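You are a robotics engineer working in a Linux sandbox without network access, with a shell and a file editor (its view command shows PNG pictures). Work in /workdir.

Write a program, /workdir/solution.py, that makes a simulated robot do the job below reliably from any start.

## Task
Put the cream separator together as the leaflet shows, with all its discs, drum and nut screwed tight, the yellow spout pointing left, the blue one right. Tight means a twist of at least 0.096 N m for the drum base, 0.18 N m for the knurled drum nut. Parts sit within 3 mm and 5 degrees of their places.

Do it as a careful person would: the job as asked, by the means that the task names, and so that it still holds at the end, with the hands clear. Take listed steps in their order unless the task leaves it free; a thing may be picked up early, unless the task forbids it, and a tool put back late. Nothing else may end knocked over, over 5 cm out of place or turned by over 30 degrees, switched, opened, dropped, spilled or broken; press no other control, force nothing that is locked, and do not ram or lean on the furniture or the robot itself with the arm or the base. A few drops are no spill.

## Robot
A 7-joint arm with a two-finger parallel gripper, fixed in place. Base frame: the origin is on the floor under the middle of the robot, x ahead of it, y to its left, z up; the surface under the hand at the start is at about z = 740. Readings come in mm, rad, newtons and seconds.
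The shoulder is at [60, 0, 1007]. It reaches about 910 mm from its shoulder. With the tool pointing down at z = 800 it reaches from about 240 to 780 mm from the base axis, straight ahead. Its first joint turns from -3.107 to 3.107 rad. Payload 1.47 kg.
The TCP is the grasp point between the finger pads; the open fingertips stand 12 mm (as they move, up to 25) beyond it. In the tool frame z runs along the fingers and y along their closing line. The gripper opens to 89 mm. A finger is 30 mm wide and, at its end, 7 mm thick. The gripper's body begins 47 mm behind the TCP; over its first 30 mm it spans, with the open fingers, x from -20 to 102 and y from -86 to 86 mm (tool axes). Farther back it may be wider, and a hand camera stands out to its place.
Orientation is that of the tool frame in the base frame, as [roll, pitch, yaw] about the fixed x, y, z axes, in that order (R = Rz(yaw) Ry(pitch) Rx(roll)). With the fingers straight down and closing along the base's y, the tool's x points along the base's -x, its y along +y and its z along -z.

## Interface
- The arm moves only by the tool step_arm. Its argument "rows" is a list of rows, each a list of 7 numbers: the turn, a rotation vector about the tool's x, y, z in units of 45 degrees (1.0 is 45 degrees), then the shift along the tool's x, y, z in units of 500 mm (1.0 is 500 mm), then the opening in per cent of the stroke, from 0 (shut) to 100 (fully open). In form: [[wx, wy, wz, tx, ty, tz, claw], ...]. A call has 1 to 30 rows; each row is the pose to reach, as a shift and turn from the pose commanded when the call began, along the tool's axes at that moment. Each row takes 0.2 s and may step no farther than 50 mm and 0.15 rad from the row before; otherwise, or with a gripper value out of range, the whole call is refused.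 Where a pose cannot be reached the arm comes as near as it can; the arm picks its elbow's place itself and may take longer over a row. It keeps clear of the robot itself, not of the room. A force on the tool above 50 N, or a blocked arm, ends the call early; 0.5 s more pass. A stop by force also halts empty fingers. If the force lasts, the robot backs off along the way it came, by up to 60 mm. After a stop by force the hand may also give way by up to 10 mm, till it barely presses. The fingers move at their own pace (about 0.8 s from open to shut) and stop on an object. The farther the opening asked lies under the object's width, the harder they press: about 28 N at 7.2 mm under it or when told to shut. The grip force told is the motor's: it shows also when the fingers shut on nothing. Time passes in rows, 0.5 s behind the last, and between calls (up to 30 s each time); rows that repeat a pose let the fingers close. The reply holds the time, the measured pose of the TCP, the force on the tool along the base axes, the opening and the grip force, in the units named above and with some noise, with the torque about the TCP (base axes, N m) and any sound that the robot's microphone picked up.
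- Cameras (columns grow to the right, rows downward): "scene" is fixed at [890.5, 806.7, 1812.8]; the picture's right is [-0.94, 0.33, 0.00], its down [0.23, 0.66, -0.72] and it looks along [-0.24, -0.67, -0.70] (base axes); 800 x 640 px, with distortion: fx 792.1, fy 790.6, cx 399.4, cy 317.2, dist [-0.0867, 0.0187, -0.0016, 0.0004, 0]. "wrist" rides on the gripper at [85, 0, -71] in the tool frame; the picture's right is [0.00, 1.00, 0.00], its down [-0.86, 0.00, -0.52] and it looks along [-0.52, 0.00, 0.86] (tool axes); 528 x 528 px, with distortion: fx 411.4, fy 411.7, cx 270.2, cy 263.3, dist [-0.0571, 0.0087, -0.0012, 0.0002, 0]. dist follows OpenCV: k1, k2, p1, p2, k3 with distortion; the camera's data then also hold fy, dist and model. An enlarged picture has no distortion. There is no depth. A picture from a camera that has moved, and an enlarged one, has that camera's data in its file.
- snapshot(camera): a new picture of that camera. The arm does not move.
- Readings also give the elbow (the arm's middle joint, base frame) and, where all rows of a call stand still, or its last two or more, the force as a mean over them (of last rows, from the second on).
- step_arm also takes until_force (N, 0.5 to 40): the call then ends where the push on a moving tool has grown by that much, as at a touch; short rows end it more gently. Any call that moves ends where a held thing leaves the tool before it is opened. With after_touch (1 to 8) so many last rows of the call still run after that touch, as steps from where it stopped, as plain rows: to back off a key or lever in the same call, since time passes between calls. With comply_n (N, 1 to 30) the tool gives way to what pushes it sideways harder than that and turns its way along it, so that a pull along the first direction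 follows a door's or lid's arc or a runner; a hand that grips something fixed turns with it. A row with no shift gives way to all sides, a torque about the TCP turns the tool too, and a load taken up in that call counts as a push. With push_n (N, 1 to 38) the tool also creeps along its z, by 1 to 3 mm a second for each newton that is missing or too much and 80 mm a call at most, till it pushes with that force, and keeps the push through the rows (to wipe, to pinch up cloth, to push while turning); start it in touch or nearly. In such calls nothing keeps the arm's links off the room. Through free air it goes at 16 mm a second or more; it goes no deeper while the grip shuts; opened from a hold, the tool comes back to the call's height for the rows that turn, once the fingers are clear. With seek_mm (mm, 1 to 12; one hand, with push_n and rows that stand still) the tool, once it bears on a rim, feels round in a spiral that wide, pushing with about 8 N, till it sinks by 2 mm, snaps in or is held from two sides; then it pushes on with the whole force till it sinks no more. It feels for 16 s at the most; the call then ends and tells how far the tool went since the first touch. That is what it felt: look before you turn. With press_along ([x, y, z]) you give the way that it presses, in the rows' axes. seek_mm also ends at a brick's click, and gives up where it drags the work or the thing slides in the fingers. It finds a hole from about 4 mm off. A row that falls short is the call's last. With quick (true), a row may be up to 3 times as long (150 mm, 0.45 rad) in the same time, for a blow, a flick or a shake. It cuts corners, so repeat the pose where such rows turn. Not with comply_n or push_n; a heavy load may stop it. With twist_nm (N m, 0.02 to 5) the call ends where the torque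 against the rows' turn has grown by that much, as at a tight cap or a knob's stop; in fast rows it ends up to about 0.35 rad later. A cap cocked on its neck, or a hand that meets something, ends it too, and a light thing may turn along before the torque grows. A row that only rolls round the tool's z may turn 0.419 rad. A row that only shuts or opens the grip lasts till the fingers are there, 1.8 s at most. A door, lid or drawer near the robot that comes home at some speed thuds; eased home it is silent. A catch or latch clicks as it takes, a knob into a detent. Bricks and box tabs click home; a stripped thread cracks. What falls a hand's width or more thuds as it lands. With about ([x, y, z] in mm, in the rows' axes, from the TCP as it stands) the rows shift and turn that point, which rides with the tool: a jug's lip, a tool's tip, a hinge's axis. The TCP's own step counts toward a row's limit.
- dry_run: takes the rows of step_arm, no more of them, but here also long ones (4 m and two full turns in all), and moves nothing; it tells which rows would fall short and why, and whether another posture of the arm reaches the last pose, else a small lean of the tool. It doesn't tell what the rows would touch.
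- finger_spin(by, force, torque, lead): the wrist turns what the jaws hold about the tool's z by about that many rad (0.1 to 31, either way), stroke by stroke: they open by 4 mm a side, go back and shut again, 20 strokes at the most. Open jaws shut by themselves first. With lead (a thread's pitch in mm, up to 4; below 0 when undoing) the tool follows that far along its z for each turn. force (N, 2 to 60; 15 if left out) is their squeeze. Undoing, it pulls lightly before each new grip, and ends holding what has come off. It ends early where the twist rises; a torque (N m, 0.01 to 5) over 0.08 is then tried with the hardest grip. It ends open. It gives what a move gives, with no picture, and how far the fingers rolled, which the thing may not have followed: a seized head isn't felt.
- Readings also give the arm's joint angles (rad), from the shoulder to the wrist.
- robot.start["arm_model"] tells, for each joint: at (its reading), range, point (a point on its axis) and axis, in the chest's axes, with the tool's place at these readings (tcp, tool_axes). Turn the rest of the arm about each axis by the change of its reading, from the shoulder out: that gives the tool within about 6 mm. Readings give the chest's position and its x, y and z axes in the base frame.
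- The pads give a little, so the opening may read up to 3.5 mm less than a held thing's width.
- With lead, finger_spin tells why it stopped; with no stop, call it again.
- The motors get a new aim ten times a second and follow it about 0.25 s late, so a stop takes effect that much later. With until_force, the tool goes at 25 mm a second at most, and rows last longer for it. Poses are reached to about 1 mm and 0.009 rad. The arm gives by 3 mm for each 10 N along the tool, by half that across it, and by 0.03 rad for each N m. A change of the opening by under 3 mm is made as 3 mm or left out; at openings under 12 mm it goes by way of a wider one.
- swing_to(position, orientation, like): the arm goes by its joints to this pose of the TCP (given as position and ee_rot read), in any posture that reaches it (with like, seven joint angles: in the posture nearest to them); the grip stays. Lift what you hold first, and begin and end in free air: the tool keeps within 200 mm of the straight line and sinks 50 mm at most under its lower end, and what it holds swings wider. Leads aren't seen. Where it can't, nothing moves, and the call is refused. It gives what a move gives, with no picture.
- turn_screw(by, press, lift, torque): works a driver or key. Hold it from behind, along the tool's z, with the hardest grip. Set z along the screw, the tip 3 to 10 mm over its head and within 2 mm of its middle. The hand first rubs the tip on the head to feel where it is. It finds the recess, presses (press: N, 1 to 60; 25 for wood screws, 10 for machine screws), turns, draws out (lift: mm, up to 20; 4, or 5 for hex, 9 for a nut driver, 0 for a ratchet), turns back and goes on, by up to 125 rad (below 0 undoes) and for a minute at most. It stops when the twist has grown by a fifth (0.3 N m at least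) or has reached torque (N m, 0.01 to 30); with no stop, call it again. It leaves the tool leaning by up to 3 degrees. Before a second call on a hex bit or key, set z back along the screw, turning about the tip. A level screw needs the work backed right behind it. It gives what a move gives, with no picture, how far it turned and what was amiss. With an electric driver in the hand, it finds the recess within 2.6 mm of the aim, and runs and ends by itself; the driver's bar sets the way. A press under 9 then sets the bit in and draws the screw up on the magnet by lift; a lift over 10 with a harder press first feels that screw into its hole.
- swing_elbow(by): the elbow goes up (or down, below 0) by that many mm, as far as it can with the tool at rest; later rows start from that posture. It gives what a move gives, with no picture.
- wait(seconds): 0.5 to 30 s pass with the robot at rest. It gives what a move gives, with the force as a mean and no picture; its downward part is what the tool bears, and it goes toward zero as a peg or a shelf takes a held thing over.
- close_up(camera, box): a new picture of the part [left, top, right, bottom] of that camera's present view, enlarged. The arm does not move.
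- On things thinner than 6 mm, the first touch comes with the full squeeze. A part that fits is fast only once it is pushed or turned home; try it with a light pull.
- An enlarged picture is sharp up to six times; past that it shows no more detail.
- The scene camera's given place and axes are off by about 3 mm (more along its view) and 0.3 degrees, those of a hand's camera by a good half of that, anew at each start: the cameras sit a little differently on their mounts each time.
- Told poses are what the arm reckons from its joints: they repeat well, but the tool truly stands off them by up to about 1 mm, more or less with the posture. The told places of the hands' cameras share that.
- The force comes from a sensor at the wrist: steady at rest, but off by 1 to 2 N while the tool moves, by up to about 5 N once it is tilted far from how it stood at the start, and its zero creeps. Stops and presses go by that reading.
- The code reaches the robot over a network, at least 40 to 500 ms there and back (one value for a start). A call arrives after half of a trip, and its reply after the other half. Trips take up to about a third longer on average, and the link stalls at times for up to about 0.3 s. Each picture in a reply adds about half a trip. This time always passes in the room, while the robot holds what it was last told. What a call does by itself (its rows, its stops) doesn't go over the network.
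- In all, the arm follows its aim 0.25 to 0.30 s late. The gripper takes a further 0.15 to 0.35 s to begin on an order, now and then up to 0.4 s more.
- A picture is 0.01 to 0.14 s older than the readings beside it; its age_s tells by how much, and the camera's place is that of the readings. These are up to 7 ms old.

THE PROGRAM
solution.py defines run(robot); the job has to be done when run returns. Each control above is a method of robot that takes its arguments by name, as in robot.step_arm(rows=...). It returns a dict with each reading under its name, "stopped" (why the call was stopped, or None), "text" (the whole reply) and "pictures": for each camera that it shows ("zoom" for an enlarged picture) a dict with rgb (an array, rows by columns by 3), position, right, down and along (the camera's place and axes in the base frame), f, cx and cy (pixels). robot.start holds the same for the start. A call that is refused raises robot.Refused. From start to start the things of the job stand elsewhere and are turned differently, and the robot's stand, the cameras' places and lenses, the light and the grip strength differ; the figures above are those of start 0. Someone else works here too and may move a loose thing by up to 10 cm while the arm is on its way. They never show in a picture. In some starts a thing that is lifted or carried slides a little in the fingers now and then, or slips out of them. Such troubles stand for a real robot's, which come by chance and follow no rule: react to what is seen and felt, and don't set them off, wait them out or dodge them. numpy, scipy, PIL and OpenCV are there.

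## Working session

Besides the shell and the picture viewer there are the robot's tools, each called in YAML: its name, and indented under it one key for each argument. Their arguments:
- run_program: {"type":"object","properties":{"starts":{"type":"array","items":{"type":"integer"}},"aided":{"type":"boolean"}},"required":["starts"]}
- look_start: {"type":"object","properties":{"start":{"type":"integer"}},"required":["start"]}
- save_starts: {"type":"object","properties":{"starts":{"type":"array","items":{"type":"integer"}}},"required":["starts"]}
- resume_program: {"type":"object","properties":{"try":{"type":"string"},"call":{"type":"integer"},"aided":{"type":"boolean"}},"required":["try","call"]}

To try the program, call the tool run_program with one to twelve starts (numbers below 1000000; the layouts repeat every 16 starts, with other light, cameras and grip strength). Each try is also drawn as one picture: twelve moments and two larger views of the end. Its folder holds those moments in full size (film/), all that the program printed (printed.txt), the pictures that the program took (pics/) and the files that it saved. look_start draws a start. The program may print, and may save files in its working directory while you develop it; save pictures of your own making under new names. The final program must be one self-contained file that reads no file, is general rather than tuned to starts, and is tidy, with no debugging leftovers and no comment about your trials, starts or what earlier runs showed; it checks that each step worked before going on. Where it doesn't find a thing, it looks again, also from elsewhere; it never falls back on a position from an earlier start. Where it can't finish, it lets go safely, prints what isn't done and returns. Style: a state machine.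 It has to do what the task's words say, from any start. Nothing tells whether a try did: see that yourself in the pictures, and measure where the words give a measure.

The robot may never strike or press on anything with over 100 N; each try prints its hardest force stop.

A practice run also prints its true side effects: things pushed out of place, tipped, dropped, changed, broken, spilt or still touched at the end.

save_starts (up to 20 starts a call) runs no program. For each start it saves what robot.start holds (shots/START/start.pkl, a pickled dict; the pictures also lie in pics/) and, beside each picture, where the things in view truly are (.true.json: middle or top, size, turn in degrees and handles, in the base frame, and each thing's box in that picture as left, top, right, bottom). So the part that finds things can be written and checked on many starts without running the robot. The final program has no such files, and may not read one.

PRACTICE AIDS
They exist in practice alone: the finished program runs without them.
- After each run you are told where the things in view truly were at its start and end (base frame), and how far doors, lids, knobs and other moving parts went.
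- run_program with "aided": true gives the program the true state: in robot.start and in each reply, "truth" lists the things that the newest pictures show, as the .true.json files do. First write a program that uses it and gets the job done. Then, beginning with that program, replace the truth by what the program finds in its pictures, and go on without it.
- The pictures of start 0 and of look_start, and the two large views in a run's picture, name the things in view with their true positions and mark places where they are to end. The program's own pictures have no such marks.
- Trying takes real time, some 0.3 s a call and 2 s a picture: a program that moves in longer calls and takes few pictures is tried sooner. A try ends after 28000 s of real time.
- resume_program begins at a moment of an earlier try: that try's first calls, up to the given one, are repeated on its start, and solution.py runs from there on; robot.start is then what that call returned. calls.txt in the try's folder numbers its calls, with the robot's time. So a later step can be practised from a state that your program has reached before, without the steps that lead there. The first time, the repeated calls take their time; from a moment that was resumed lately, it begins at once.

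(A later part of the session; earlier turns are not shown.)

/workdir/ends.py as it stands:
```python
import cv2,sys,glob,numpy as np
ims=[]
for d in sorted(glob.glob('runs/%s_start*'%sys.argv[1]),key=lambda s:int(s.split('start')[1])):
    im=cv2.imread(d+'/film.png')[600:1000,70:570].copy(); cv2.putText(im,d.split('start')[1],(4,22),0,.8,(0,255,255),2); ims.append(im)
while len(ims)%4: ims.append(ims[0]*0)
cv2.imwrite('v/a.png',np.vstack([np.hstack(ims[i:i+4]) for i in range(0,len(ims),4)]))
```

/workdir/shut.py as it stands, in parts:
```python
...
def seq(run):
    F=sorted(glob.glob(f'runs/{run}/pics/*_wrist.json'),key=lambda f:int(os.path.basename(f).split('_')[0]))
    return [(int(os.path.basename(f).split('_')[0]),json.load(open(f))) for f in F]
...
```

run_program:
  starts: [121,126,129,130,131,132,133,134,135,136,137,138]

```text
start 121: the program ran to its end; ended at 1380 s after 776 calls; force stops 0; side effects: none; picture: runs/045_start121/film.png
truly, at the start (base frame, mm): rubber ring middle [349.0, -158.0, 748.0], turned -101.0 degrees; disc cone middle [624.0, 106.0, 773.0], turned -84.0 degrees; separator disc middle [411.0, 243.0, 752.0], turned -90.0 degrees; separator disc middle [347.0, 335.0, 752.0], turned -84.0 degrees; separator disc middle [348.0, 458.0, 752.0], turned 45.0 degrees; separator disc middle [530.0, 246.0, 752.0], turned -174.0 degrees; separator disc middle [460.0, 335.0, 752.0], turned -100.0 degrees; separator disc middle [516.0, 430.0, 752.0], turned -170.0 degrees; separator disc middle [622.0, 210.0, 752.0], turned -9.0 degrees; brass disc middle [637.0, 334.0, 758.0], turned 97.0 degrees; drum cover middle [387.0, -48.0, 778.0], turned 64.0 degrees; milk spout middle [537.0, -281.0, 764.0],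 turned -87.0 degrees; cream spout middle [709.0, -265.0, 760.0], turned -96.0 degrees; float chamber middle [444.0, -513.0, 767.0], turned 49.0 degrees; float middle [411.0, -363.0, 754.0], turned 67.0 degrees; separator bowl middle [845.0, 210.0, 791.0], turned 92.0 degrees
truly, at the end (base frame, mm): milk spout middle [547.0, -50.0, 869.0], turned -91.0 degrees; cream spout middle [547.0, 30.0, 907.0], turned 90.0 degrees; float chamber middle [548.0, -10.0, 948.0], turned 109.0 degrees; separator bowl middle [547.0, -10.0, 1019.0], turned 17.0 degrees; milk tap middle [548.0, -10.0, 1036.0], turned -45.0 degrees
float: stopped in row 8: the held thing left the tool; the commanded pose is now the measured one
float: it is not in the fingers
The separator is put together.

start 126: the program ran to its end; ended at 1370 s after 760 calls; force stops 0; side effects: none; picture: runs/045_start126/film.png
truly, at the start (base frame, mm): rubber ring middle [358.0, -213.0, 751.0], turned -87.0 degrees; disc cone middle [375.0, -315.0, 773.0], turned -43.0 degrees; separator disc middle [349.0, 122.0, 752.0], turned -62.0 degrees; separator disc middle [346.0, 265.0, 752.0], turned 71.0 degrees; separator disc middle [332.0, 401.0, 752.0], turned 79.0 degrees; separator disc middle [563.0, 87.0, 752.0], turned -123.0 degrees; separator disc middle [452.0, 307.0, 752.0], turned -80.0 degrees; separator disc middle [518.0, 450.0, 752.0], turned -116.0 degrees; separator disc middle [459.0, 143.0, 752.0], turned -175.0 degrees; brass disc middle [554.0, 320.0, 758.0], turned -66.0 degrees; drum cover middle [414.0, -114.0, 778.0], turned -89.0 degrees; milk spout middle [537.0, -345.0, 764.0], turned -90.0 degrees; cream spout middle [717.0, -249.0, 760.0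], turned 100.0 degrees; float chamber middle [346.0, -536.0, 767.0], turned -135.0 degrees; float middle [495.0, -526.0, 754.0], turned 128.0 degrees; separator bowl middle [845.0, 190.0, 791.0], turned -108.0 degrees
truly, at the end (base frame, mm): milk spout middle [548.0, -100.0, 869.0], turned -90.0 degrees; cream spout middle [549.0, -20.0, 907.0], turned 90.0 degrees; float chamber middle [548.0, -60.0, 948.0], turned -76.0 degrees; separator bowl middle [549.0, -60.0, 1019.0], turned -169.0 degrees; milk tap middle [548.0, -60.0, 1036.0], turned -60.0 degrees
disc cone: it is no longer where it was seen
The separator is put together.

start 129: the program ran to its end; ended at 1742 s after 786 calls; force stops 0; side effects: none; picture: runs/045_start129/film.png
truly, at the start (base frame, mm): rubber ring middle [434.0, -336.0, 742.0], turned -125.0 degrees; disc cone middle [411.0, -51.0, 773.0], turned -145.0 degrees; separator disc middle [404.0, 158.0, 752.0], turned 126.0 degrees; separator disc middle [394.0, 264.0, 752.0], turned 68.0 degrees; separator disc middle [425.0, 408.0, 752.0], turned -179.0 degrees; separator disc middle [537.0, 161.0, 752.0], turned -92.0 degrees; separator disc middle [533.0, 268.0, 752.0], turned -76.0 degrees; separator disc middle [553.0, 412.0, 752.0], turned 146.0 degrees; separator disc middle [521.0, 33.0, 752.0], turned -115.0 degrees; brass disc middle [632.0, 220.0, 758.0], turned -173.0 degrees; drum cover middle [452.0, -154.0, 778.0], turned -92.0 degrees; milk spout middle [596.0, -335.0, 764.0], turned -100.0 degrees; cream spout middle [775.0, -336.0, 760.0], turned -96.0 degrees; float chamber middle [393.0, -581.0, 767.0], turned 108.0 degrees; float middle [539.0, -625.0, 754.0], turned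 88.0 degrees; separator bowl middle [728.0, 60.0, 791.0], turned 1.0 degrees
truly, at the end (base frame, mm): milk spout middle [599.0, -151.0, 869.0], turned -90.0 degrees; cream spout middle [598.0, -70.0, 907.0], turned 90.0 degrees; float chamber middle [599.0, -111.0, 948.0], turned 153.0 degrees; separator bowl middle [599.0, -110.0, 1019.0], turned -12.0 degrees; milk tap middle [599.0, -110.0, 1036.0], turned -61.0 degrees
float: it does not sit in its place
float: it does not sit in its place
The separator is put together.

start 130: the program ran to its end; ended at 1263 s after 740 calls; force stops 0; side effects: none; picture: runs/045_start130/film.png
truly, at the start (base frame, mm): rubber ring middle [425.0, -114.0, 752.0], turned -95.0 degrees; disc cone middle [546.0, 159.0, 773.0], turned -58.0 degrees; separator disc middle [422.0, 307.0, 752.0], turned 21.0 degrees; separator disc middle [428.0, 416.0, 752.0], turned -15.0 degrees; separator disc middle [405.0, 533.0, 752.0], turned 69.0 degrees; separator disc middle [516.0, 319.0, 752.0], turned -82.0 degrees; separator disc middle [556.0, 439.0, 752.0], turned -112.0 degrees; separator disc middle [595.0, 590.0, 752.0], turned 59.0 degrees; separator disc middle [640.0, 193.0, 752.0], turned 1.0 degrees; brass disc middle [657.0, 379.0, 758.0], turned -161.0 degrees; drum cover middle [426.0, -13.0, 778.0], turned 13.0 degrees; milk spout middle [588.0, -163.0, 764.0], turned -95.0 degrees; cream spout middle [768.0, -204.0, 760.0], turned -95.0 degrees; float chamber middle [459.0, -462.0, 767.0], turned -170.0 degrees; float middle [432.0, -321.0, 754.0], turned -108.0 degrees; separator bowl middle [844.0, 309.0, 791.0], turned -171.0 degrees
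truly, at the end (base frame, mm): milk spout middle [598.0, 0.0, 869.0], turned -90.0 degrees; cream spout middle [598.0, 80.0, 907.0], turned 90.0 degrees; float chamber middle [598.0, 40.0, 948.0], turned -125.0 degrees; separator bowl middle [598.0, 40.0, 1019.0], turned 130.0 degrees; milk tap middle [598.0, 39.0, 1036.0], turned -60.0 degrees
The separator is put together.

start 131: the program ran to its end; ended at 1574 s after 822 calls; force stops 0; side effects: none; picture: runs/045_start131/film.png
truly, at the start (base frame, mm): rubber ring middle [390.0, -117.0, 752.0], turned -90.0 degrees; disc cone middle [380.0, 132.0, 773.0], turned 163.0 degrees; separator disc middle [333.0, 317.0, 752.0], turned 163.0 degrees; separator disc middle [332.0, 402.0, 752.0], turned 91.0 degrees; separator disc middle [376.0, 507.0, 752.0], turned 18.0 degrees; separator disc middle [499.0, 167.0, 752.0], turned -121.0 degrees; separator disc middle [435.0, 306.0, 752.0], turned 37.0 degrees; separator disc middle [500.0, 500.0, 752.0], turned 17.0 degrees; separator disc middle [553.0, 267.0, 752.0], turned -97.0 degrees; brass disc middle [540.0, 384.0, 758.0], turned -93.0 degrees; drum cover middle [688.0, 80.0, 778.0], turned 163.0 degrees; milk spout middle [536.0, -246.0, 764.0], turned -87.0 degrees; cream spout middle [707.0, -234.0, 760.0], turned -92.0 degrees; float chamber middle [440.0, -473.0, 767.0], turned -163.0 degrees; float middle [357.0, -299.0, 754.0], turned -100.0 degrees; separator bowl middle [753.0, 320.0, 791.0], turned 43.0 degrees
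truly, at the end (base frame, mm): milk spout middle [548.0, 0.0, 869.0], turned -91.0 degrees; cream spout middle [548.0, 79.0, 907.0], turned 90.0 degrees; float chamber middle [547.0, 40.0, 948.0], turned -118.0 degrees; separator bowl middle [548.0, 40.0, 1019.0], turned 41.0 degrees; milk tap middle [548.0, 40.0, 1036.0], turned -60.0 degrees
steel disc: it is no longer where it was seen
steel disc: it does not show on the fingers
The separator is put together.

start 132: the program ran to its end; ended at 1313 s after 705 calls; force stops 0; side effects: none; picture: runs/045_start132/film.png
truly, at the start (base frame, mm): rubber ring middle [398.0, -85.0, 748.0], turned -107.0 degrees; disc cone middle [460.0, 228.0, 773.0], turned -121.0 degrees; separator disc middle [341.0, 343.0, 752.0], turned -87.0 degrees; separator disc middle [375.0, 485.0, 752.0], turned 67.0 degrees; separator disc middle [339.0, 630.0, 752.0], turned 55.0 degrees; separator disc middle [468.0, 349.0, 752.0], turned -99.0 degrees; separator disc middle [506.0, 444.0, 752.0], turned 41.0 degrees; separator disc middle [560.0, 593.0, 752.0], turned 117.0 degrees; separator disc middle [596.0, 320.0, 752.0], turned -102.0 degrees; brass disc middle [617.0, 495.0, 758.0], turned 80.0 degrees; drum cover middle [368.0, 72.0, 778.0], turned -42.0 degrees; milk spout middle [547.0, -159.0, 764.0], turned -90.0 degrees; cream spout middle [717.0, -184.0, 760.0], turned 102.0 degrees; float chamber middle [421.0, -389.0, 767.0], turned 145.0 degrees; float middle [332.0, -230.0, 754.0], turned -88.0 degrees; separator bowl middle [713.0, 146.0, 791.0], turned -97.0 degrees
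truly, at the end (base frame, mm): milk spout middle [548.0, 50.0, 869.0], turned -90.0 degrees; cream spout middle [548.0, 130.0, 907.0], turned 90.0 degrees; float chamber middle [549.0, 89.0, 948.0], turned -155.0 degrees; separator bowl middle [549.0, 89.0, 1019.0], turned -99.0 degrees; milk tap middle [549.0, 89.0, 1036.0], turned -45.0 degrees
The separator is put together.

start 133: the program ran to its end; ended at 1339 s after 752 calls; force stops 0; side effects: none; picture: runs/045_start133/film.png
truly, at the start (base frame, mm): rubber ring middle [298.0, -161.0, 748.0], turned -104.0 degrees; disc cone middle [339.0, -1.0, 773.0], turned 112.0 degrees; separator disc middle [286.0, 237.0, 752.0], turned -96.0 degrees; separator disc middle [286.0, 365.0, 752.0], turned 80.0 degrees; separator disc middle [353.0, 508.0, 752.0], turned 173.0 degrees; separator disc middle [429.0, 278.0, 752.0], turned -115.0 degrees; separator disc middle [385.0, 379.0, 752.0], turned -131.0 degrees; separator disc middle [519.0, 472.0, 752.0], turned -125.0 degrees; separator disc middle [542.0, 251.0, 752.0], turned 124.0 degrees; brass disc middle [533.0, 361.0, 758.0], turned -104.0 degrees; drum cover middle [501.0, 143.0, 778.0], turned -92.0 degrees; milk spout middle [483.0, -239.0, 764.0], turned -79.0 degrees; cream spout middle [650.0, -235.0, 760.0], turned -89.0 degrees; float chamber middle [420.0, -453.0, 767.0], turned -179.0 degrees; float middle [298.0, -374.0, 754.0], turned 174.0 degrees; separator bowl middle [746.0, 253.0, 791.0], turned 65.0 degrees
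truly, at the end (base frame, mm): milk spout middle [498.0, -50.0, 869.0], turned -90.0 degrees; cream spout middle [498.0, 30.0, 907.0], turned 89.0 degrees; float chamber middle [498.0, -10.0, 948.0], turned -134.0 degrees; separator bowl middle [498.0, -10.0, 1019.0], turned 34.0 degrees; milk tap middle [498.0, -10.0, 1036.0], turned -45.0 degrees
steel disc: it does not sit in its place
drum nut: it is no longer where it was seen
The separator is put together.

start 134: the program ran to its end; ended at 1399 s after 736 calls; force stops 0; side effects: none; picture: runs/045_start134/film.png
truly, at the start (base frame, mm): rubber ring middle [341.0, -168.0, 752.0], turned -91.0 degrees; disc cone middle [283.0, 39.0, 773.0], turned -101.0 degrees; separator disc middle [314.0, 157.0, 752.0], turned -51.0 degrees; separator disc middle [303.0, 288.0, 752.0], turned -11.0 degrees; separator disc middle [306.0, 389.0, 752.0], turned -80.0 degrees; separator disc middle [418.0, 257.0, 752.0], turned -82.0 degrees; separator disc middle [417.0, 351.0, 752.0], turned 26.0 degrees; separator disc middle [467.0, 464.0, 752.0], turned -122.0 degrees; separator disc middle [596.0, 131.0, 752.0], turned -116.0 degrees; brass disc middle [553.0, 357.0, 758.0], turned 28.0 degrees; drum cover middle [326.0, -71.0, 778.0], turned -84.0 degrees; milk spout middle [473.0, -223.0, 764.0], turned -95.0 degrees; cream spout middle [653.0, -319.0, 760.0], turned -94.0 degrees; float chamber middle [425.0, -459.0, 767.0], turned -154.0 degrees; float middle [265.0, -427.0, 754.0], turned 150.0 degrees; separator bowl middle [794.0, 174.0, 791.0], turned -144.0 degrees
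truly, at the end (base frame, mm): milk spout middle [498.0, -50.0, 869.0], turned -90.0 degrees; cream spout middle [498.0, 30.0, 907.0], turned 89.0 degrees; float chamber middle [498.0, -10.0, 948.0], turned -110.0 degrees; separator bowl middle [498.0, -11.0, 1019.0], turned -176.0 degrees; milk tap middle [499.0, -11.0, 1036.0], turned -45.0 degrees
The separator is put together.

start 135: the program ran to its end; ended at 1326 s after 698 calls; force stops 0; side effects: none; picture: runs/045_start135/film.png
truly, at the start (base frame, mm): rubber ring middle [371.0, -115.0, 752.0], turned -92.0 degrees; disc cone middle [378.0, 90.0, 773.0], turned -90.0 degrees; separator disc middle [343.0, 268.0, 752.0], turned -88.0 degrees; separator disc middle [325.0, 371.0, 752.0], turned 23.0 degrees; separator disc middle [349.0, 502.0, 752.0], turned -95.0 degrees; separator disc middle [455.0, 284.0, 752.0], turned -87.0 degrees; separator disc middle [441.0, 414.0, 752.0], turned 165.0 degrees; separator disc middle [604.0, 580.0, 752.0], turned 34.0 degrees; separator disc middle [563.0, 183.0, 752.0], turned -163.0 degrees; brass disc middle [557.0, 403.0, 758.0], turned 167.0 degrees; drum cover middle [353.0, -4.0, 778.0], turned 153.0 degrees; milk spout middle [529.0, -179.0, 764.0], turned -108.0 degrees; cream spout middle [730.0, -121.0, 760.0], turned 101.0 degrees; float chamber middle [361.0, -508.0, 767.0], turned 86.0 degrees; float middle [393.0, -350.0, 754.0], turned -86.0 degrees; separator bowl middle [762.0, 289.0, 791.0], turned 73.0 degrees
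truly, at the end (base frame, mm): milk spout middle [549.0, 0.0, 869.0], turned -90.0 degrees; cream spout middle [548.0, 80.0, 907.0], turned 91.0 degrees; float chamber middle [548.0, 40.0, 948.0], turned 146.0 degrees; separator bowl middle [548.0, 40.0, 1019.0], turned 26.0 degrees; milk tap middle [548.0, 40.0, 1036.0], turned -60.0 degrees
The separator is put together.

start 136: the program ran to its end; ended at 1394 s after 773 calls; force stops 0; side effects: none; picture: runs/045_start136/film.png
truly, at the start (base frame, mm): rubber ring middle [376.0, -73.0, 752.0], turned -92.0 degrees; disc cone middle [369.0, 250.0, 773.0], turned 3.0 degrees; separator disc middle [370.0, 356.0, 752.0], turned -90.0 degrees; separator disc middle [346.0, 486.0, 752.0], turned -128.0 degrees; separator disc middle [344.0, 634.0, 752.0], turned -126.0 degrees; separator disc middle [452.0, 323.0, 752.0], turned -82.0 degrees; separator disc middle [451.0, 419.0, 752.0], turned -95.0 degrees; separator disc middle [478.0, 577.0, 752.0], turned 27.0 degrees; separator disc middle [581.0, 337.0, 752.0], turned -71.0 degrees; brass disc middle [648.0, 467.0, 758.0], turned 56.0 degrees; drum cover middle [357.0, 38.0, 778.0], turned -27.0 degrees; milk spout middle [524.0, -173.0, 764.0], turned -89.0 degrees; cream spout middle [709.0, -137.0, 760.0], turned -104.0 degrees; float chamber middle [423.0, -422.0, 767.0], turned 167.0 degrees; float middle [400.0, -242.0, 754.0], turned -177.0 degrees; separator bowl middle [742.0, 299.0, 791.0], turned -92.0 degrees
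truly, at the end (base frame, mm): milk spout middle [548.0, 49.0, 869.0], turned -90.0 degrees; cream spout middle [548.0, 130.0, 907.0], turned 90.0 degrees; float chamber middle [548.0, 89.0, 948.0], turned -134.0 degrees; separator bowl middle [548.0, 90.0, 1019.0], turned -121.0 degrees; milk tap middle [549.0, 90.0, 1036.0], turned -45.0 degrees
The separator is put together.

start 137: the program ran to its end; ended at 1525 s after 792 calls; force stops 0; side effects: none; picture: runs/045_start137/film.png
truly, at the start (base frame, mm): rubber ring middle [349.0, -159.0, 748.0], turned -101.0 degrees; disc cone middle [624.0, 106.0, 773.0], turned -84.0 degrees; separator disc middle [411.0, 243.0, 752.0], turned -90.0 degrees; separator disc middle [347.0, 335.0, 752.0], turned -84.0 degrees; separator disc middle [348.0, 458.0, 752.0], turned 45.0 degrees; separator disc middle [530.0, 246.0, 752.0], turned -174.0 degrees; separator disc middle [460.0, 334.0, 752.0], turned -100.0 degrees; separator disc middle [516.0, 430.0, 752.0], turned -170.0 degrees; separator disc middle [622.0, 210.0, 752.0], turned -9.0 degrees; brass disc middle [637.0, 333.0, 758.0], turned 97.0 degrees; drum cover middle [387.0, -48.0, 778.0], turned 64.0 degrees; milk spout middle [537.0, -282.0, 764.0], turned -87.0 degrees; cream spout middle [709.0, -265.0, 760.0], turned -96.0 degrees; float chamber middle [444.0, -513.0, 767.0], turned 49.0 degrees; float middle [411.0, -364.0, 754.0], turned 66.0 degrees; separator bowl middle [845.0, 210.0, 791.0], turned 92.0 degrees
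truly, at the end (base frame, mm): milk spout middle [548.0, -51.0, 869.0], turned -90.0 degrees; cream spout middle [548.0, 29.0, 907.0], turned 90.0 degrees; float chamber middle [548.0, -10.0, 948.0], turned 109.0 degrees; separator bowl middle [548.0, -11.0, 1019.0], turned 135.0 degrees; milk tap middle [549.0, -11.0, 1036.0], turned -45.0 degrees
steel disc: it is no longer where it was seen
steel disc: it does not sit in its place
The separator is put together.

start 138: the program ran to its end; ended at 1821 s after 1000 calls; force stops 0; side effects: none; picture: runs/045_start138/film.png
truly, at the start (base frame, mm): rubber ring middle [341.0, -223.0, 752.0], turned -85.0 degrees; disc cone middle [505.0, 113.0, 773.0], turned 88.0 degrees; separator disc middle [371.0, 115.0, 752.0], turned -98.0 degrees; separator disc middle [312.0, 249.0, 752.0], turned 63.0 degrees; separator disc middle [357.0, 381.0, 752.0], turned -90.0 degrees; separator disc middle [408.0, 198.0, 752.0], turned -90.0 degrees; separator disc middle [505.0, 326.0, 752.0], turned 166.0 degrees; separator disc middle [321.0, 493.0, 752.0], turned 73.0 degrees; separator disc middle [501.0, 213.0, 752.0], turned -4.0 degrees; brass disc middle [601.0, 324.0, 758.0], turned 135.0 degrees; drum cover middle [303.0, -117.0, 778.0], turned -84.0 degrees; milk spout middle [477.0, -322.0, 764.0], turned -90.0 degrees; cream spout middle [676.0, -167.0, 760.0], turned 88.0 degrees; float chamber middle [420.0, -610.0, 767.0], turned -12.0 degrees; float middle [321.0, -407.0, 754.0], turned -89.0 degrees; separator bowl middle [665.0, 74.0, 791.0], turned -95.0 degrees
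truly, at the end (base frame, mm): milk spout middle [499.0, -100.0, 869.0], turned -90.0 degrees; cream spout middle [498.0, -20.0, 907.0], turned 90.0 degrees; float chamber middle [498.0, -61.0, 948.0], turned 33.0 degrees; separator bowl middle [498.0, -61.0, 1019.0], turned -110.0 degrees; milk tap middle [499.0, -61.0, 1036.0], turned -60.0 degrees
drum base: stopped in row 5: the held thing left the tool; the commanded pose is now the measured one
drum base: it is not in the fingers
steel disc: it is no longer where it was seen
steel disc: it does not show on the fingers
steel disc: it does not sit in its place
steel disc: it does not sit in its place
steel disc: it does not sit in its place
brass disc: stopped in row 6: the held thing left the tool; the commanded pose is now the measured one
brass disc: it is not in the fingers
drum nut: stopped in row 5: the held thing left the tool; the commanded pose is now the measured one
drum nut: it is not in the fingers
blue spout: stopped in row 7: the held thing left the tool; the commanded pose is now the measured one
blue spout: it is not in the fingers
The separator is put together.
```

```bash
cd /workdir; rm -f v/a.png; python3 ends.py 045; ls runs/045_start138; cat runs/045_start138/printed.txt; grep -v "^$" runs/045_start138/calls.txt | head -5
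```

```text
calls.txt
film
film.png
pics
printed.txt
solution.py
drum base: stopped in row 5: the held thing left the tool; the commanded pose is now the measured one
drum base: it is not in the fingers
steel disc: it is no longer where it was seen
steel disc: it does not show on the fingers
steel disc: it does not sit in its place
steel disc: it does not sit in its place
steel disc: it does not sit in its place
brass disc: stopped in row 6: the held thing left the tool; the commanded pose is now the measured one
brass disc: it is not in the fingers
drum nut: stopped in row 5: the held thing left the tool; the commanded pose is now the measured one
drum nut: it is not in the fingers
blue spout: stopped in row 7: the held thing left the tool; the commanded pose is now the measured one
blue spout: it is not in the fingers
The separator is put together.
1 3.6 s swing_to
2 4.0 s dry_run
3 8.4 s step_arm
4 9.7 s wait
5 9.9 s snapshot
```

View /workdir/v/a.png

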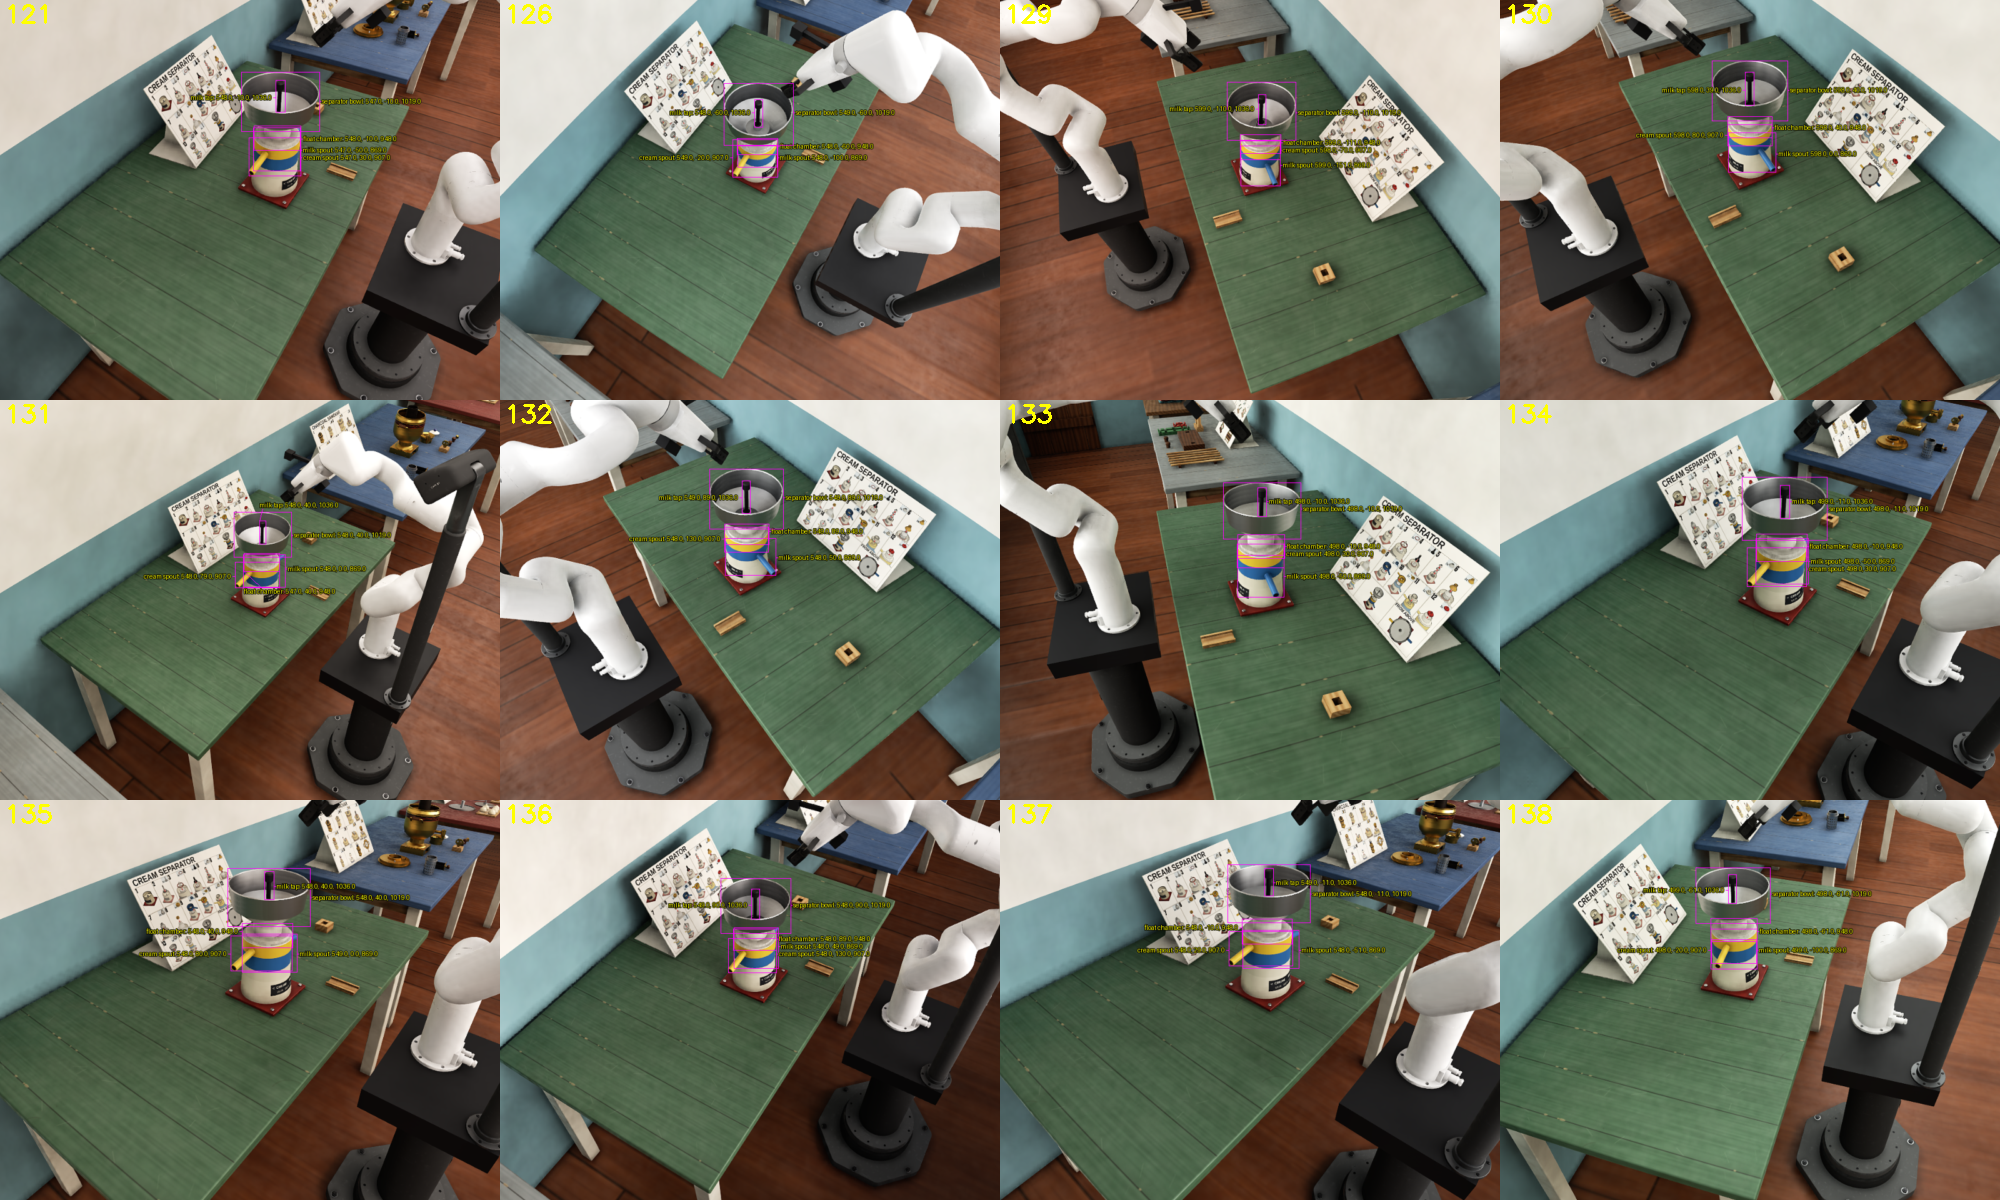

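View /workdir/runs/045_start138/film.png

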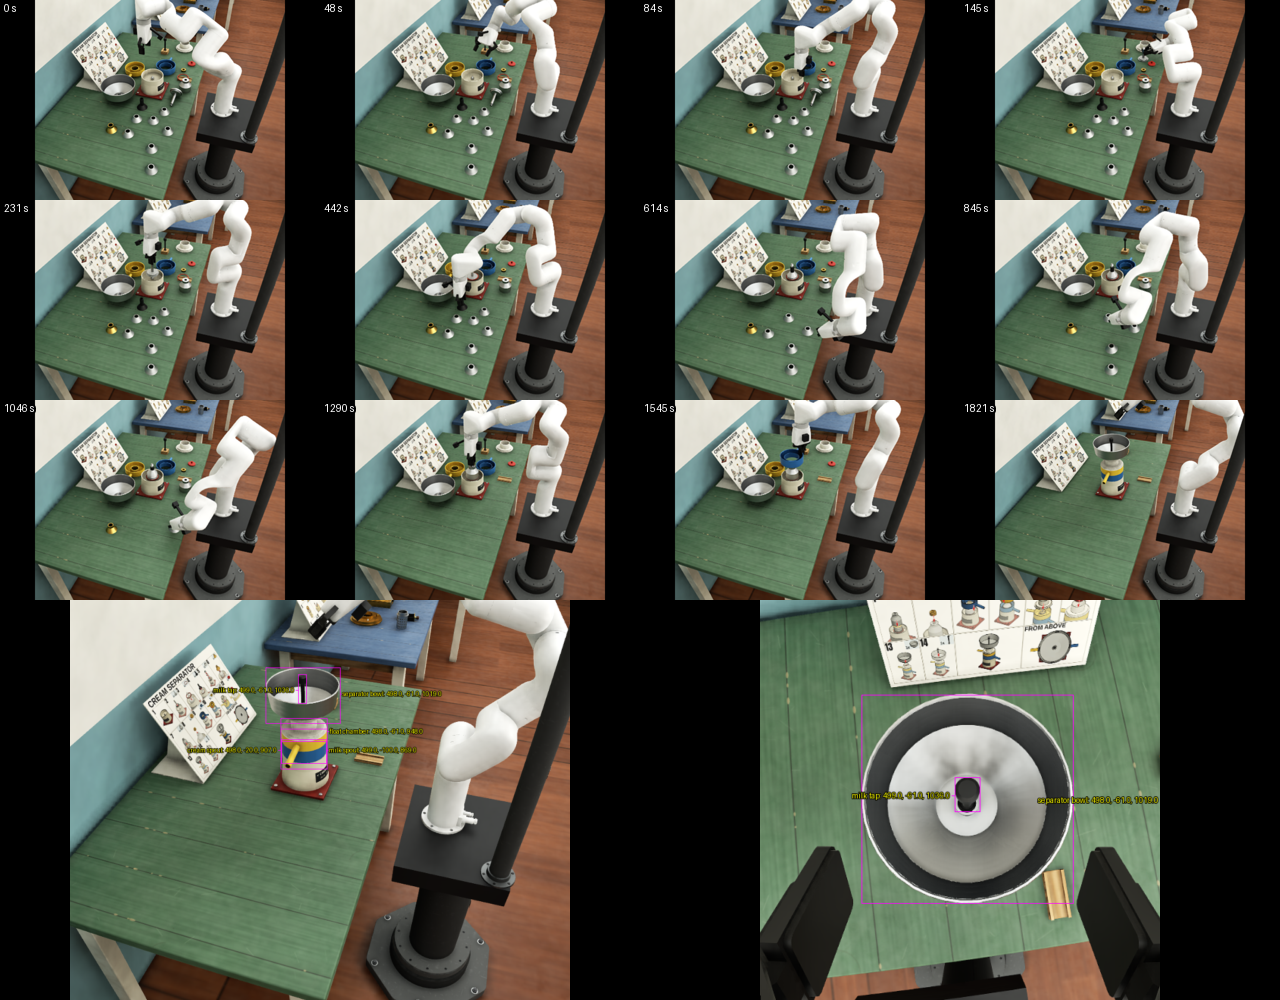

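```bash
cd /workdir && cat m99.py; cat shut.py | head -40; ls runs/045_start129/pics | tail -5; ls runs/045_start129/pics | wc -l; tail -130 runs/045_start129/calls.txt | tr '\n' ';' | cut -c1-3000; grep -c finger_spin runs/045_start*/calls.txt
```

```text
import cv2,sys,numpy as np
d=sys.argv[1]; ims=[]
for n in sys.argv[3:]:
    im=cv2.imread(f'runs/{d}/pics/{int(n):03d}_wrist.png'); im=cv2.resize(im,(420,420)); cv2.putText(im,n,(4,18),0,.6,(0,255,255),2); ims.append(im)
c=int(sys.argv[2])
while len(ims)%c: ims.append(ims[0]*0)
cv2.imwrite('v/a.png',np.vstack([np.hstack(ims[i:i+c]) for i in range(0,len(ims),c)]))
# pictures of plain runs with camera low and fingers near shut: list camera z
import json,glob,sys,os,numpy as np
def seq(run):
    F=sorted(glob.glob(f'runs/{run}/pics/*_wrist.json'),key=lambda f:int(os.path.basename(f).split('_')[0]))
    return [(int(os.path.basename(f).split('_')[0]),json.load(open(f))) for f in F]
if __name__=='__main__':
  for run in sys.argv[1:]:
    S=seq(run); out=[]
    for (n,a),(m,b) in zip(S,S[1:]):
        if a['position'][2]<960 and b['position'][2]>1150: out.append((n,m))
    print(run,out)
827_wrist.png
831_wrist.json
831_wrist.png
843_wrist.json
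843_wrist.png
290
657 1496.3 s snapshot;658 1497.3 s dry_run;659 1500.2 s step_arm;660 1501.7 s wait;661 1502.2 s snapshot;662 1504.5 s step_arm;663 1506.9 s step_arm;664 1508.5 s wait;665 1509.0 s snapshot;666 1511.6 s step_arm;667 1513.9 s step_arm;668 1515.5 s wait;669 1516.1 s snapshot;670 1517.0 s dry_run;671 1521.7 s step_arm;672 1523.2 s wait;673 1523.8 s snapshot;674 1525.6 s step_arm;675 1528.1 s step_arm;676 1529.6 s step_arm;677 1532.3 s step_arm;678 1534.6 s step_arm;679 1536.9 s step_arm;680 1537.6 s dry_run;681 1541.0 s step_arm;682 1542.6 s wait;683 1543.1 s snapshot;684 1544.1 s dry_run;685 1548.4 s step_arm;686 1549.9 s wait;687 1550.5 s snapshot;688 1551.7 s dry_run;689 1552.3 s dry_run;690 1556.0 s step_arm;691 1557.6 s wait;692 1558.2 s snapshot;693 1559.1 s dry_run;694 1562.0 s step_arm;695 1563.6 s wait;696 1564.1 s snapshot;697 1565.8 s step_arm;698 1568.3 s step_arm;699 1569.8 s wait;700 1570.3 s snapshot;701 1573.1 s step_arm;702 1575.6 s step_arm;703 1577.1 s wait;704 1577.6 s snapshot;705 1578.5 s dry_run;706 1583.2 s step_arm;707 1584.8 s wait;708 1585.4 s snapshot;709 1587.2 s step_arm;710 1589.7 s step_arm;711 1591.1 s step_arm;712 1594.0 s step_arm;713 1596.1 s step_arm;714 1598.4 s step_arm;715 1599.2 s dry_run;716 1602.8 s step_arm;717 1604.3 s wait;718 1604.8 s snapshot;719 1606.1 s dry_run;720 1606.8 s dry_run;721 1611.5 s step_arm;722 1613.0 s wait;723 1613.5 s snapshot;724 1614.3 s dry_run;725 1616.8 s step_arm;726 1618.4 s wait;727 1619.0 s snapshot;728 1620.8 s step_arm;729 1624.3 s step_arm;730 1625.8 s wait;731 1626.3 s snapshot;732 1628.8 s step_arm;733 1631.5 s step_arm;734 1633.0 s wait;735 1633.7 s snapshot;736 1634.7 s dry_run;737 1639.6 s step_arm;738 1641.2 s wait;739 1641.8 s snapshot;740 1643.6 s step_arm;741 1645.1 s step_arm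;742 1646.6 s step_arm;743 1649.3 s step_arm;744 1650.8 s step_arm;745 1653.1 s step_arm;746 1655.6 s step_arm;747 1656.2 s dry_run;748 1662.1 s step_arm;749 1663.7 s wait;750 1664.2 s snapshot;751 1665.3 s dry_run;752 1666.1 s dry_run;753 1672.3 s step_arm;754 1675.0 s step_arm;755 1676.6 s wait;756 1677.0 s snapshot;757 1678.1 s dry_run;758 1680.6 s step_arm;759 1682.1 s wait;760 1682.7 s snapshot;761 1684.7 s step_arm;762 1687.4 s step_arm;763 1688.9 s wait;764 1689.4 s snapshot;765 1692.0 s step_arm;766 1694.2 s step_arm;767 1695.7 s wait;768 1696.3 s snapshot;769 1697.4 s dry_run;770 1703.3 s step_arm;771 1704.9 s wait;772 1705.5 s snapshot;773 1707.4 s step_arm;774 1709.0 s step_arm;775 1713.6 s step_arm;776 1715.0 s step_arm;777 1718.4 s step_arm;778 1720.2 s step_arm;779 1722.3 s step_arm;780 1724.6 s step_arm;781 1725.4 s dry_run;782 1731.9 s step_arm;783 1733.4 s wait;784 1734.0 s snapshot;785 1735.0 s dry_run;786 1741.2 s step_arm;
runs/045_start121/calls.txt:5
runs/045_start126/calls.txt:4
runs/045_start129/calls.txt:5
runs/045_start130/calls.txt:4
runs/045_start131/calls.txt:5
runs/045_start132/calls.txt:4
runs/045_start133/calls.txt:5
runs/045_start134/calls.txt:5
runs/045_start135/calls.txt:5
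runs/045_start136/calls.txt:5
runs/045_start137/calls.txt:5
runs/045_start138/calls.txt:4
```

```bash
cd /workdir && python3 - <<'E'
import cv2,numpy as np,glob,os
from shut import seq
ims=[]
for d in sorted(glob.glob('runs/045_start*')):
    r=os.path.basename(d); S=seq(r)
    print(r,len(S),[n for n,_ in S[-16:]])
E
```

```text
045_start121 144 [741, 745, 749, 760, 765, 769, 774, 778, 783, 794, 800, 804, 808, 812, 816, 829]
045_start126 141 [727, 731, 735, 745, 751, 755, 759, 763, 767, 778, 784, 788, 793, 797, 802, 813]
045_start129 144 [757, 761, 765, 776, 781, 785, 789, 793, 797, 808, 814, 818, 823, 827, 831, 843]
045_start130 137 [702, 706, 710, 720, 726, 730, 734, 738, 742, 754, 760, 764, 769, 774, 778, 790]
045_start131 154 [792, 796, 800, 812, 817, 822, 826, 830, 834, 847, 852, 856, 860, 864, 868, 881]
045_start132 130 [670, 674, 679, 689, 694, 698, 703, 707, 711, 723, 729, 733, 737, 741, 745, 757]
045_start133 138 [717, 721, 725, 735, 741, 745, 749, 753, 757, 768, 774, 778, 782, 787, 791, 803]
045_start134 137 [702, 706, 710, 723, 728, 732, 736, 740, 744, 755, 762, 766, 771, 775, 779, 790]
045_start135 130 [662, 666, 671, 682, 687, 691, 695, 699, 703, 716, 721, 725, 730, 734, 738, 750]
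045_start136 144 [740, 744, 748, 758, 763, 768, 772, 776, 780, 792, 798, 802, 806, 810, 814, 827]
045_start137 146 [765, 769, 773, 783, 788, 792, 797, 801, 805, 817, 822, 826, 830, 834, 838, 850]
045_start138 193 [976, 980, 984, 995, 1001, 1005, 1009, 1013, 1017, 1028, 1033, 1037, 1041, 1045, 1049, 1062]
```

```bash
cd /workdir && python3 - <<'E'
import cv2,numpy as np,glob,os
from shut import seq
ims=[]
for d in sorted(glob.glob('runs/045_start*')):
    r=os.path.basename(d); S=seq(r); n=S[-13][0]
    im=cv2.imread(f'{d}/pics/{n:03d}_wrist.png'); im=cv2.resize(im,(420,420)); cv2.putText(im,r[-3:]+' '+str(n),(4,18),0,.6,(0,255,255),2); ims.append(im)
cv2.imwrite('v/a.png',np.vstack([np.hstack(ims[i:i+4]) for i in range(0,12,4)]))
print([n for n,_ in seq('045_start129')[-50:]])
E
```

```text
[571, 575, 580, 584, 588, 600, 605, 610, 615, 619, 624, 636, 641, 646, 650, 654, 658, 670, 675, 679, 683, 688, 692, 703, 707, 713, 717, 721, 725, 730, 740, 744, 749, 753, 757, 761, 765, 776, 781, 785, 789, 793, 797, 808, 814, 818, 823, 827, 831, 843]
```

View /workdir/v/a.png

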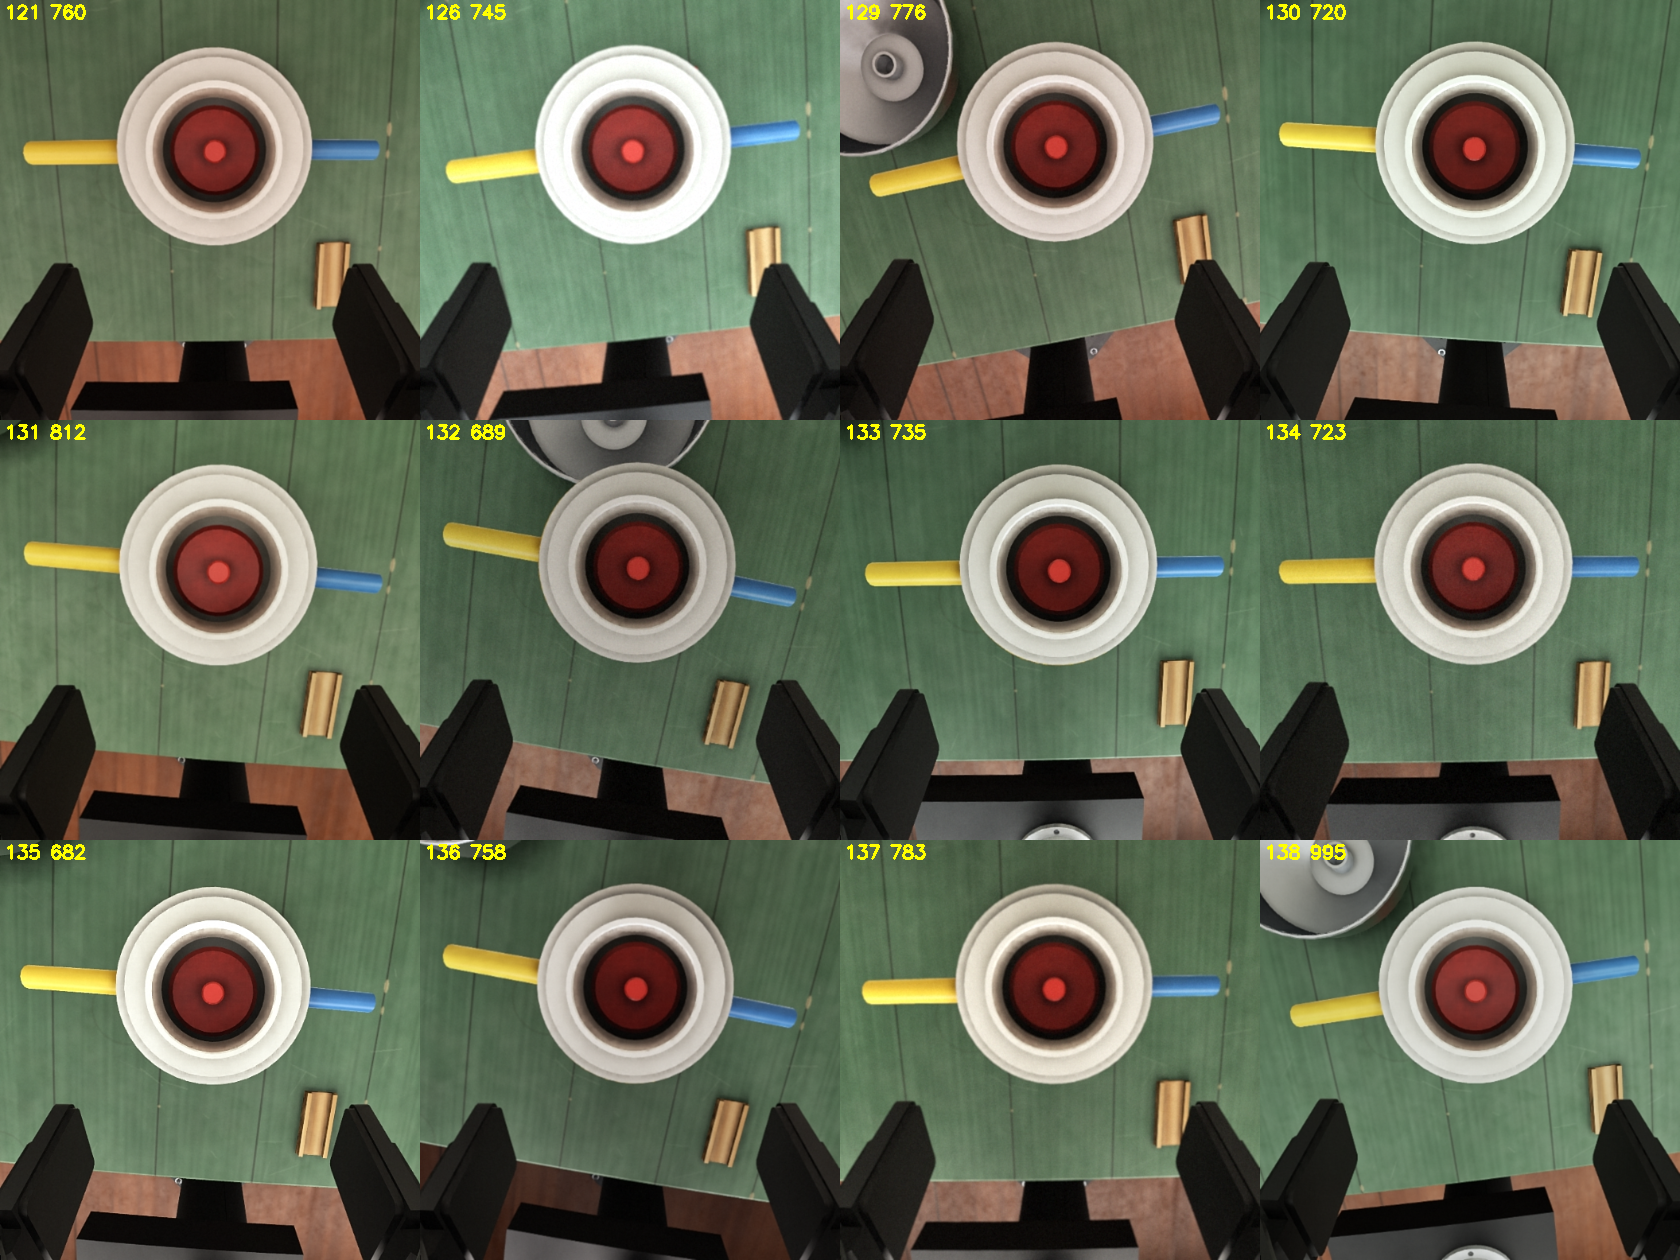

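```bash
cd /workdir && python3 m99.py 045_start129 5 670 675 679 683 688 692 703 707 713 717 721 725 730 740 744 749 753 757 761 765 && cp v/a.png v/b.png && python3 - <<'E'
import cv2,numpy as np,glob,os,re
from shut import seq
ims=[]
for d in sorted(glob.glob('runs/045_start*')):
    r=os.path.basename(d); S=seq(r)
    L=[l.split() for l in open(d+'/calls.txt') if l.strip()]
    last=max(i for i,l in enumerate(L) if l[3]=='finger_spin')
    k=sum(l[3]=='snapshot' for l in L[:last])
    # pictures of snapshots in order; there may be a start picture first
    extra=len(S)-sum(l[3]=='snapshot' for l in L)
    n=S[k+extra][0]
    im=cv2.imread(f'{d}/pics/{n:03d}_wrist.png'); im=cv2.resize(im,(420,420)); cv2.putText(im,r[-3:]+' '+str(n),(4,18),0,.6,(0,255,255),2); ims.append(im)
cv2.imwrite('v/a.png',np.vstack([np.hstack(ims[i:i+4]) for i in range(0,12,4)]))
E
```

```text
(no output)
```

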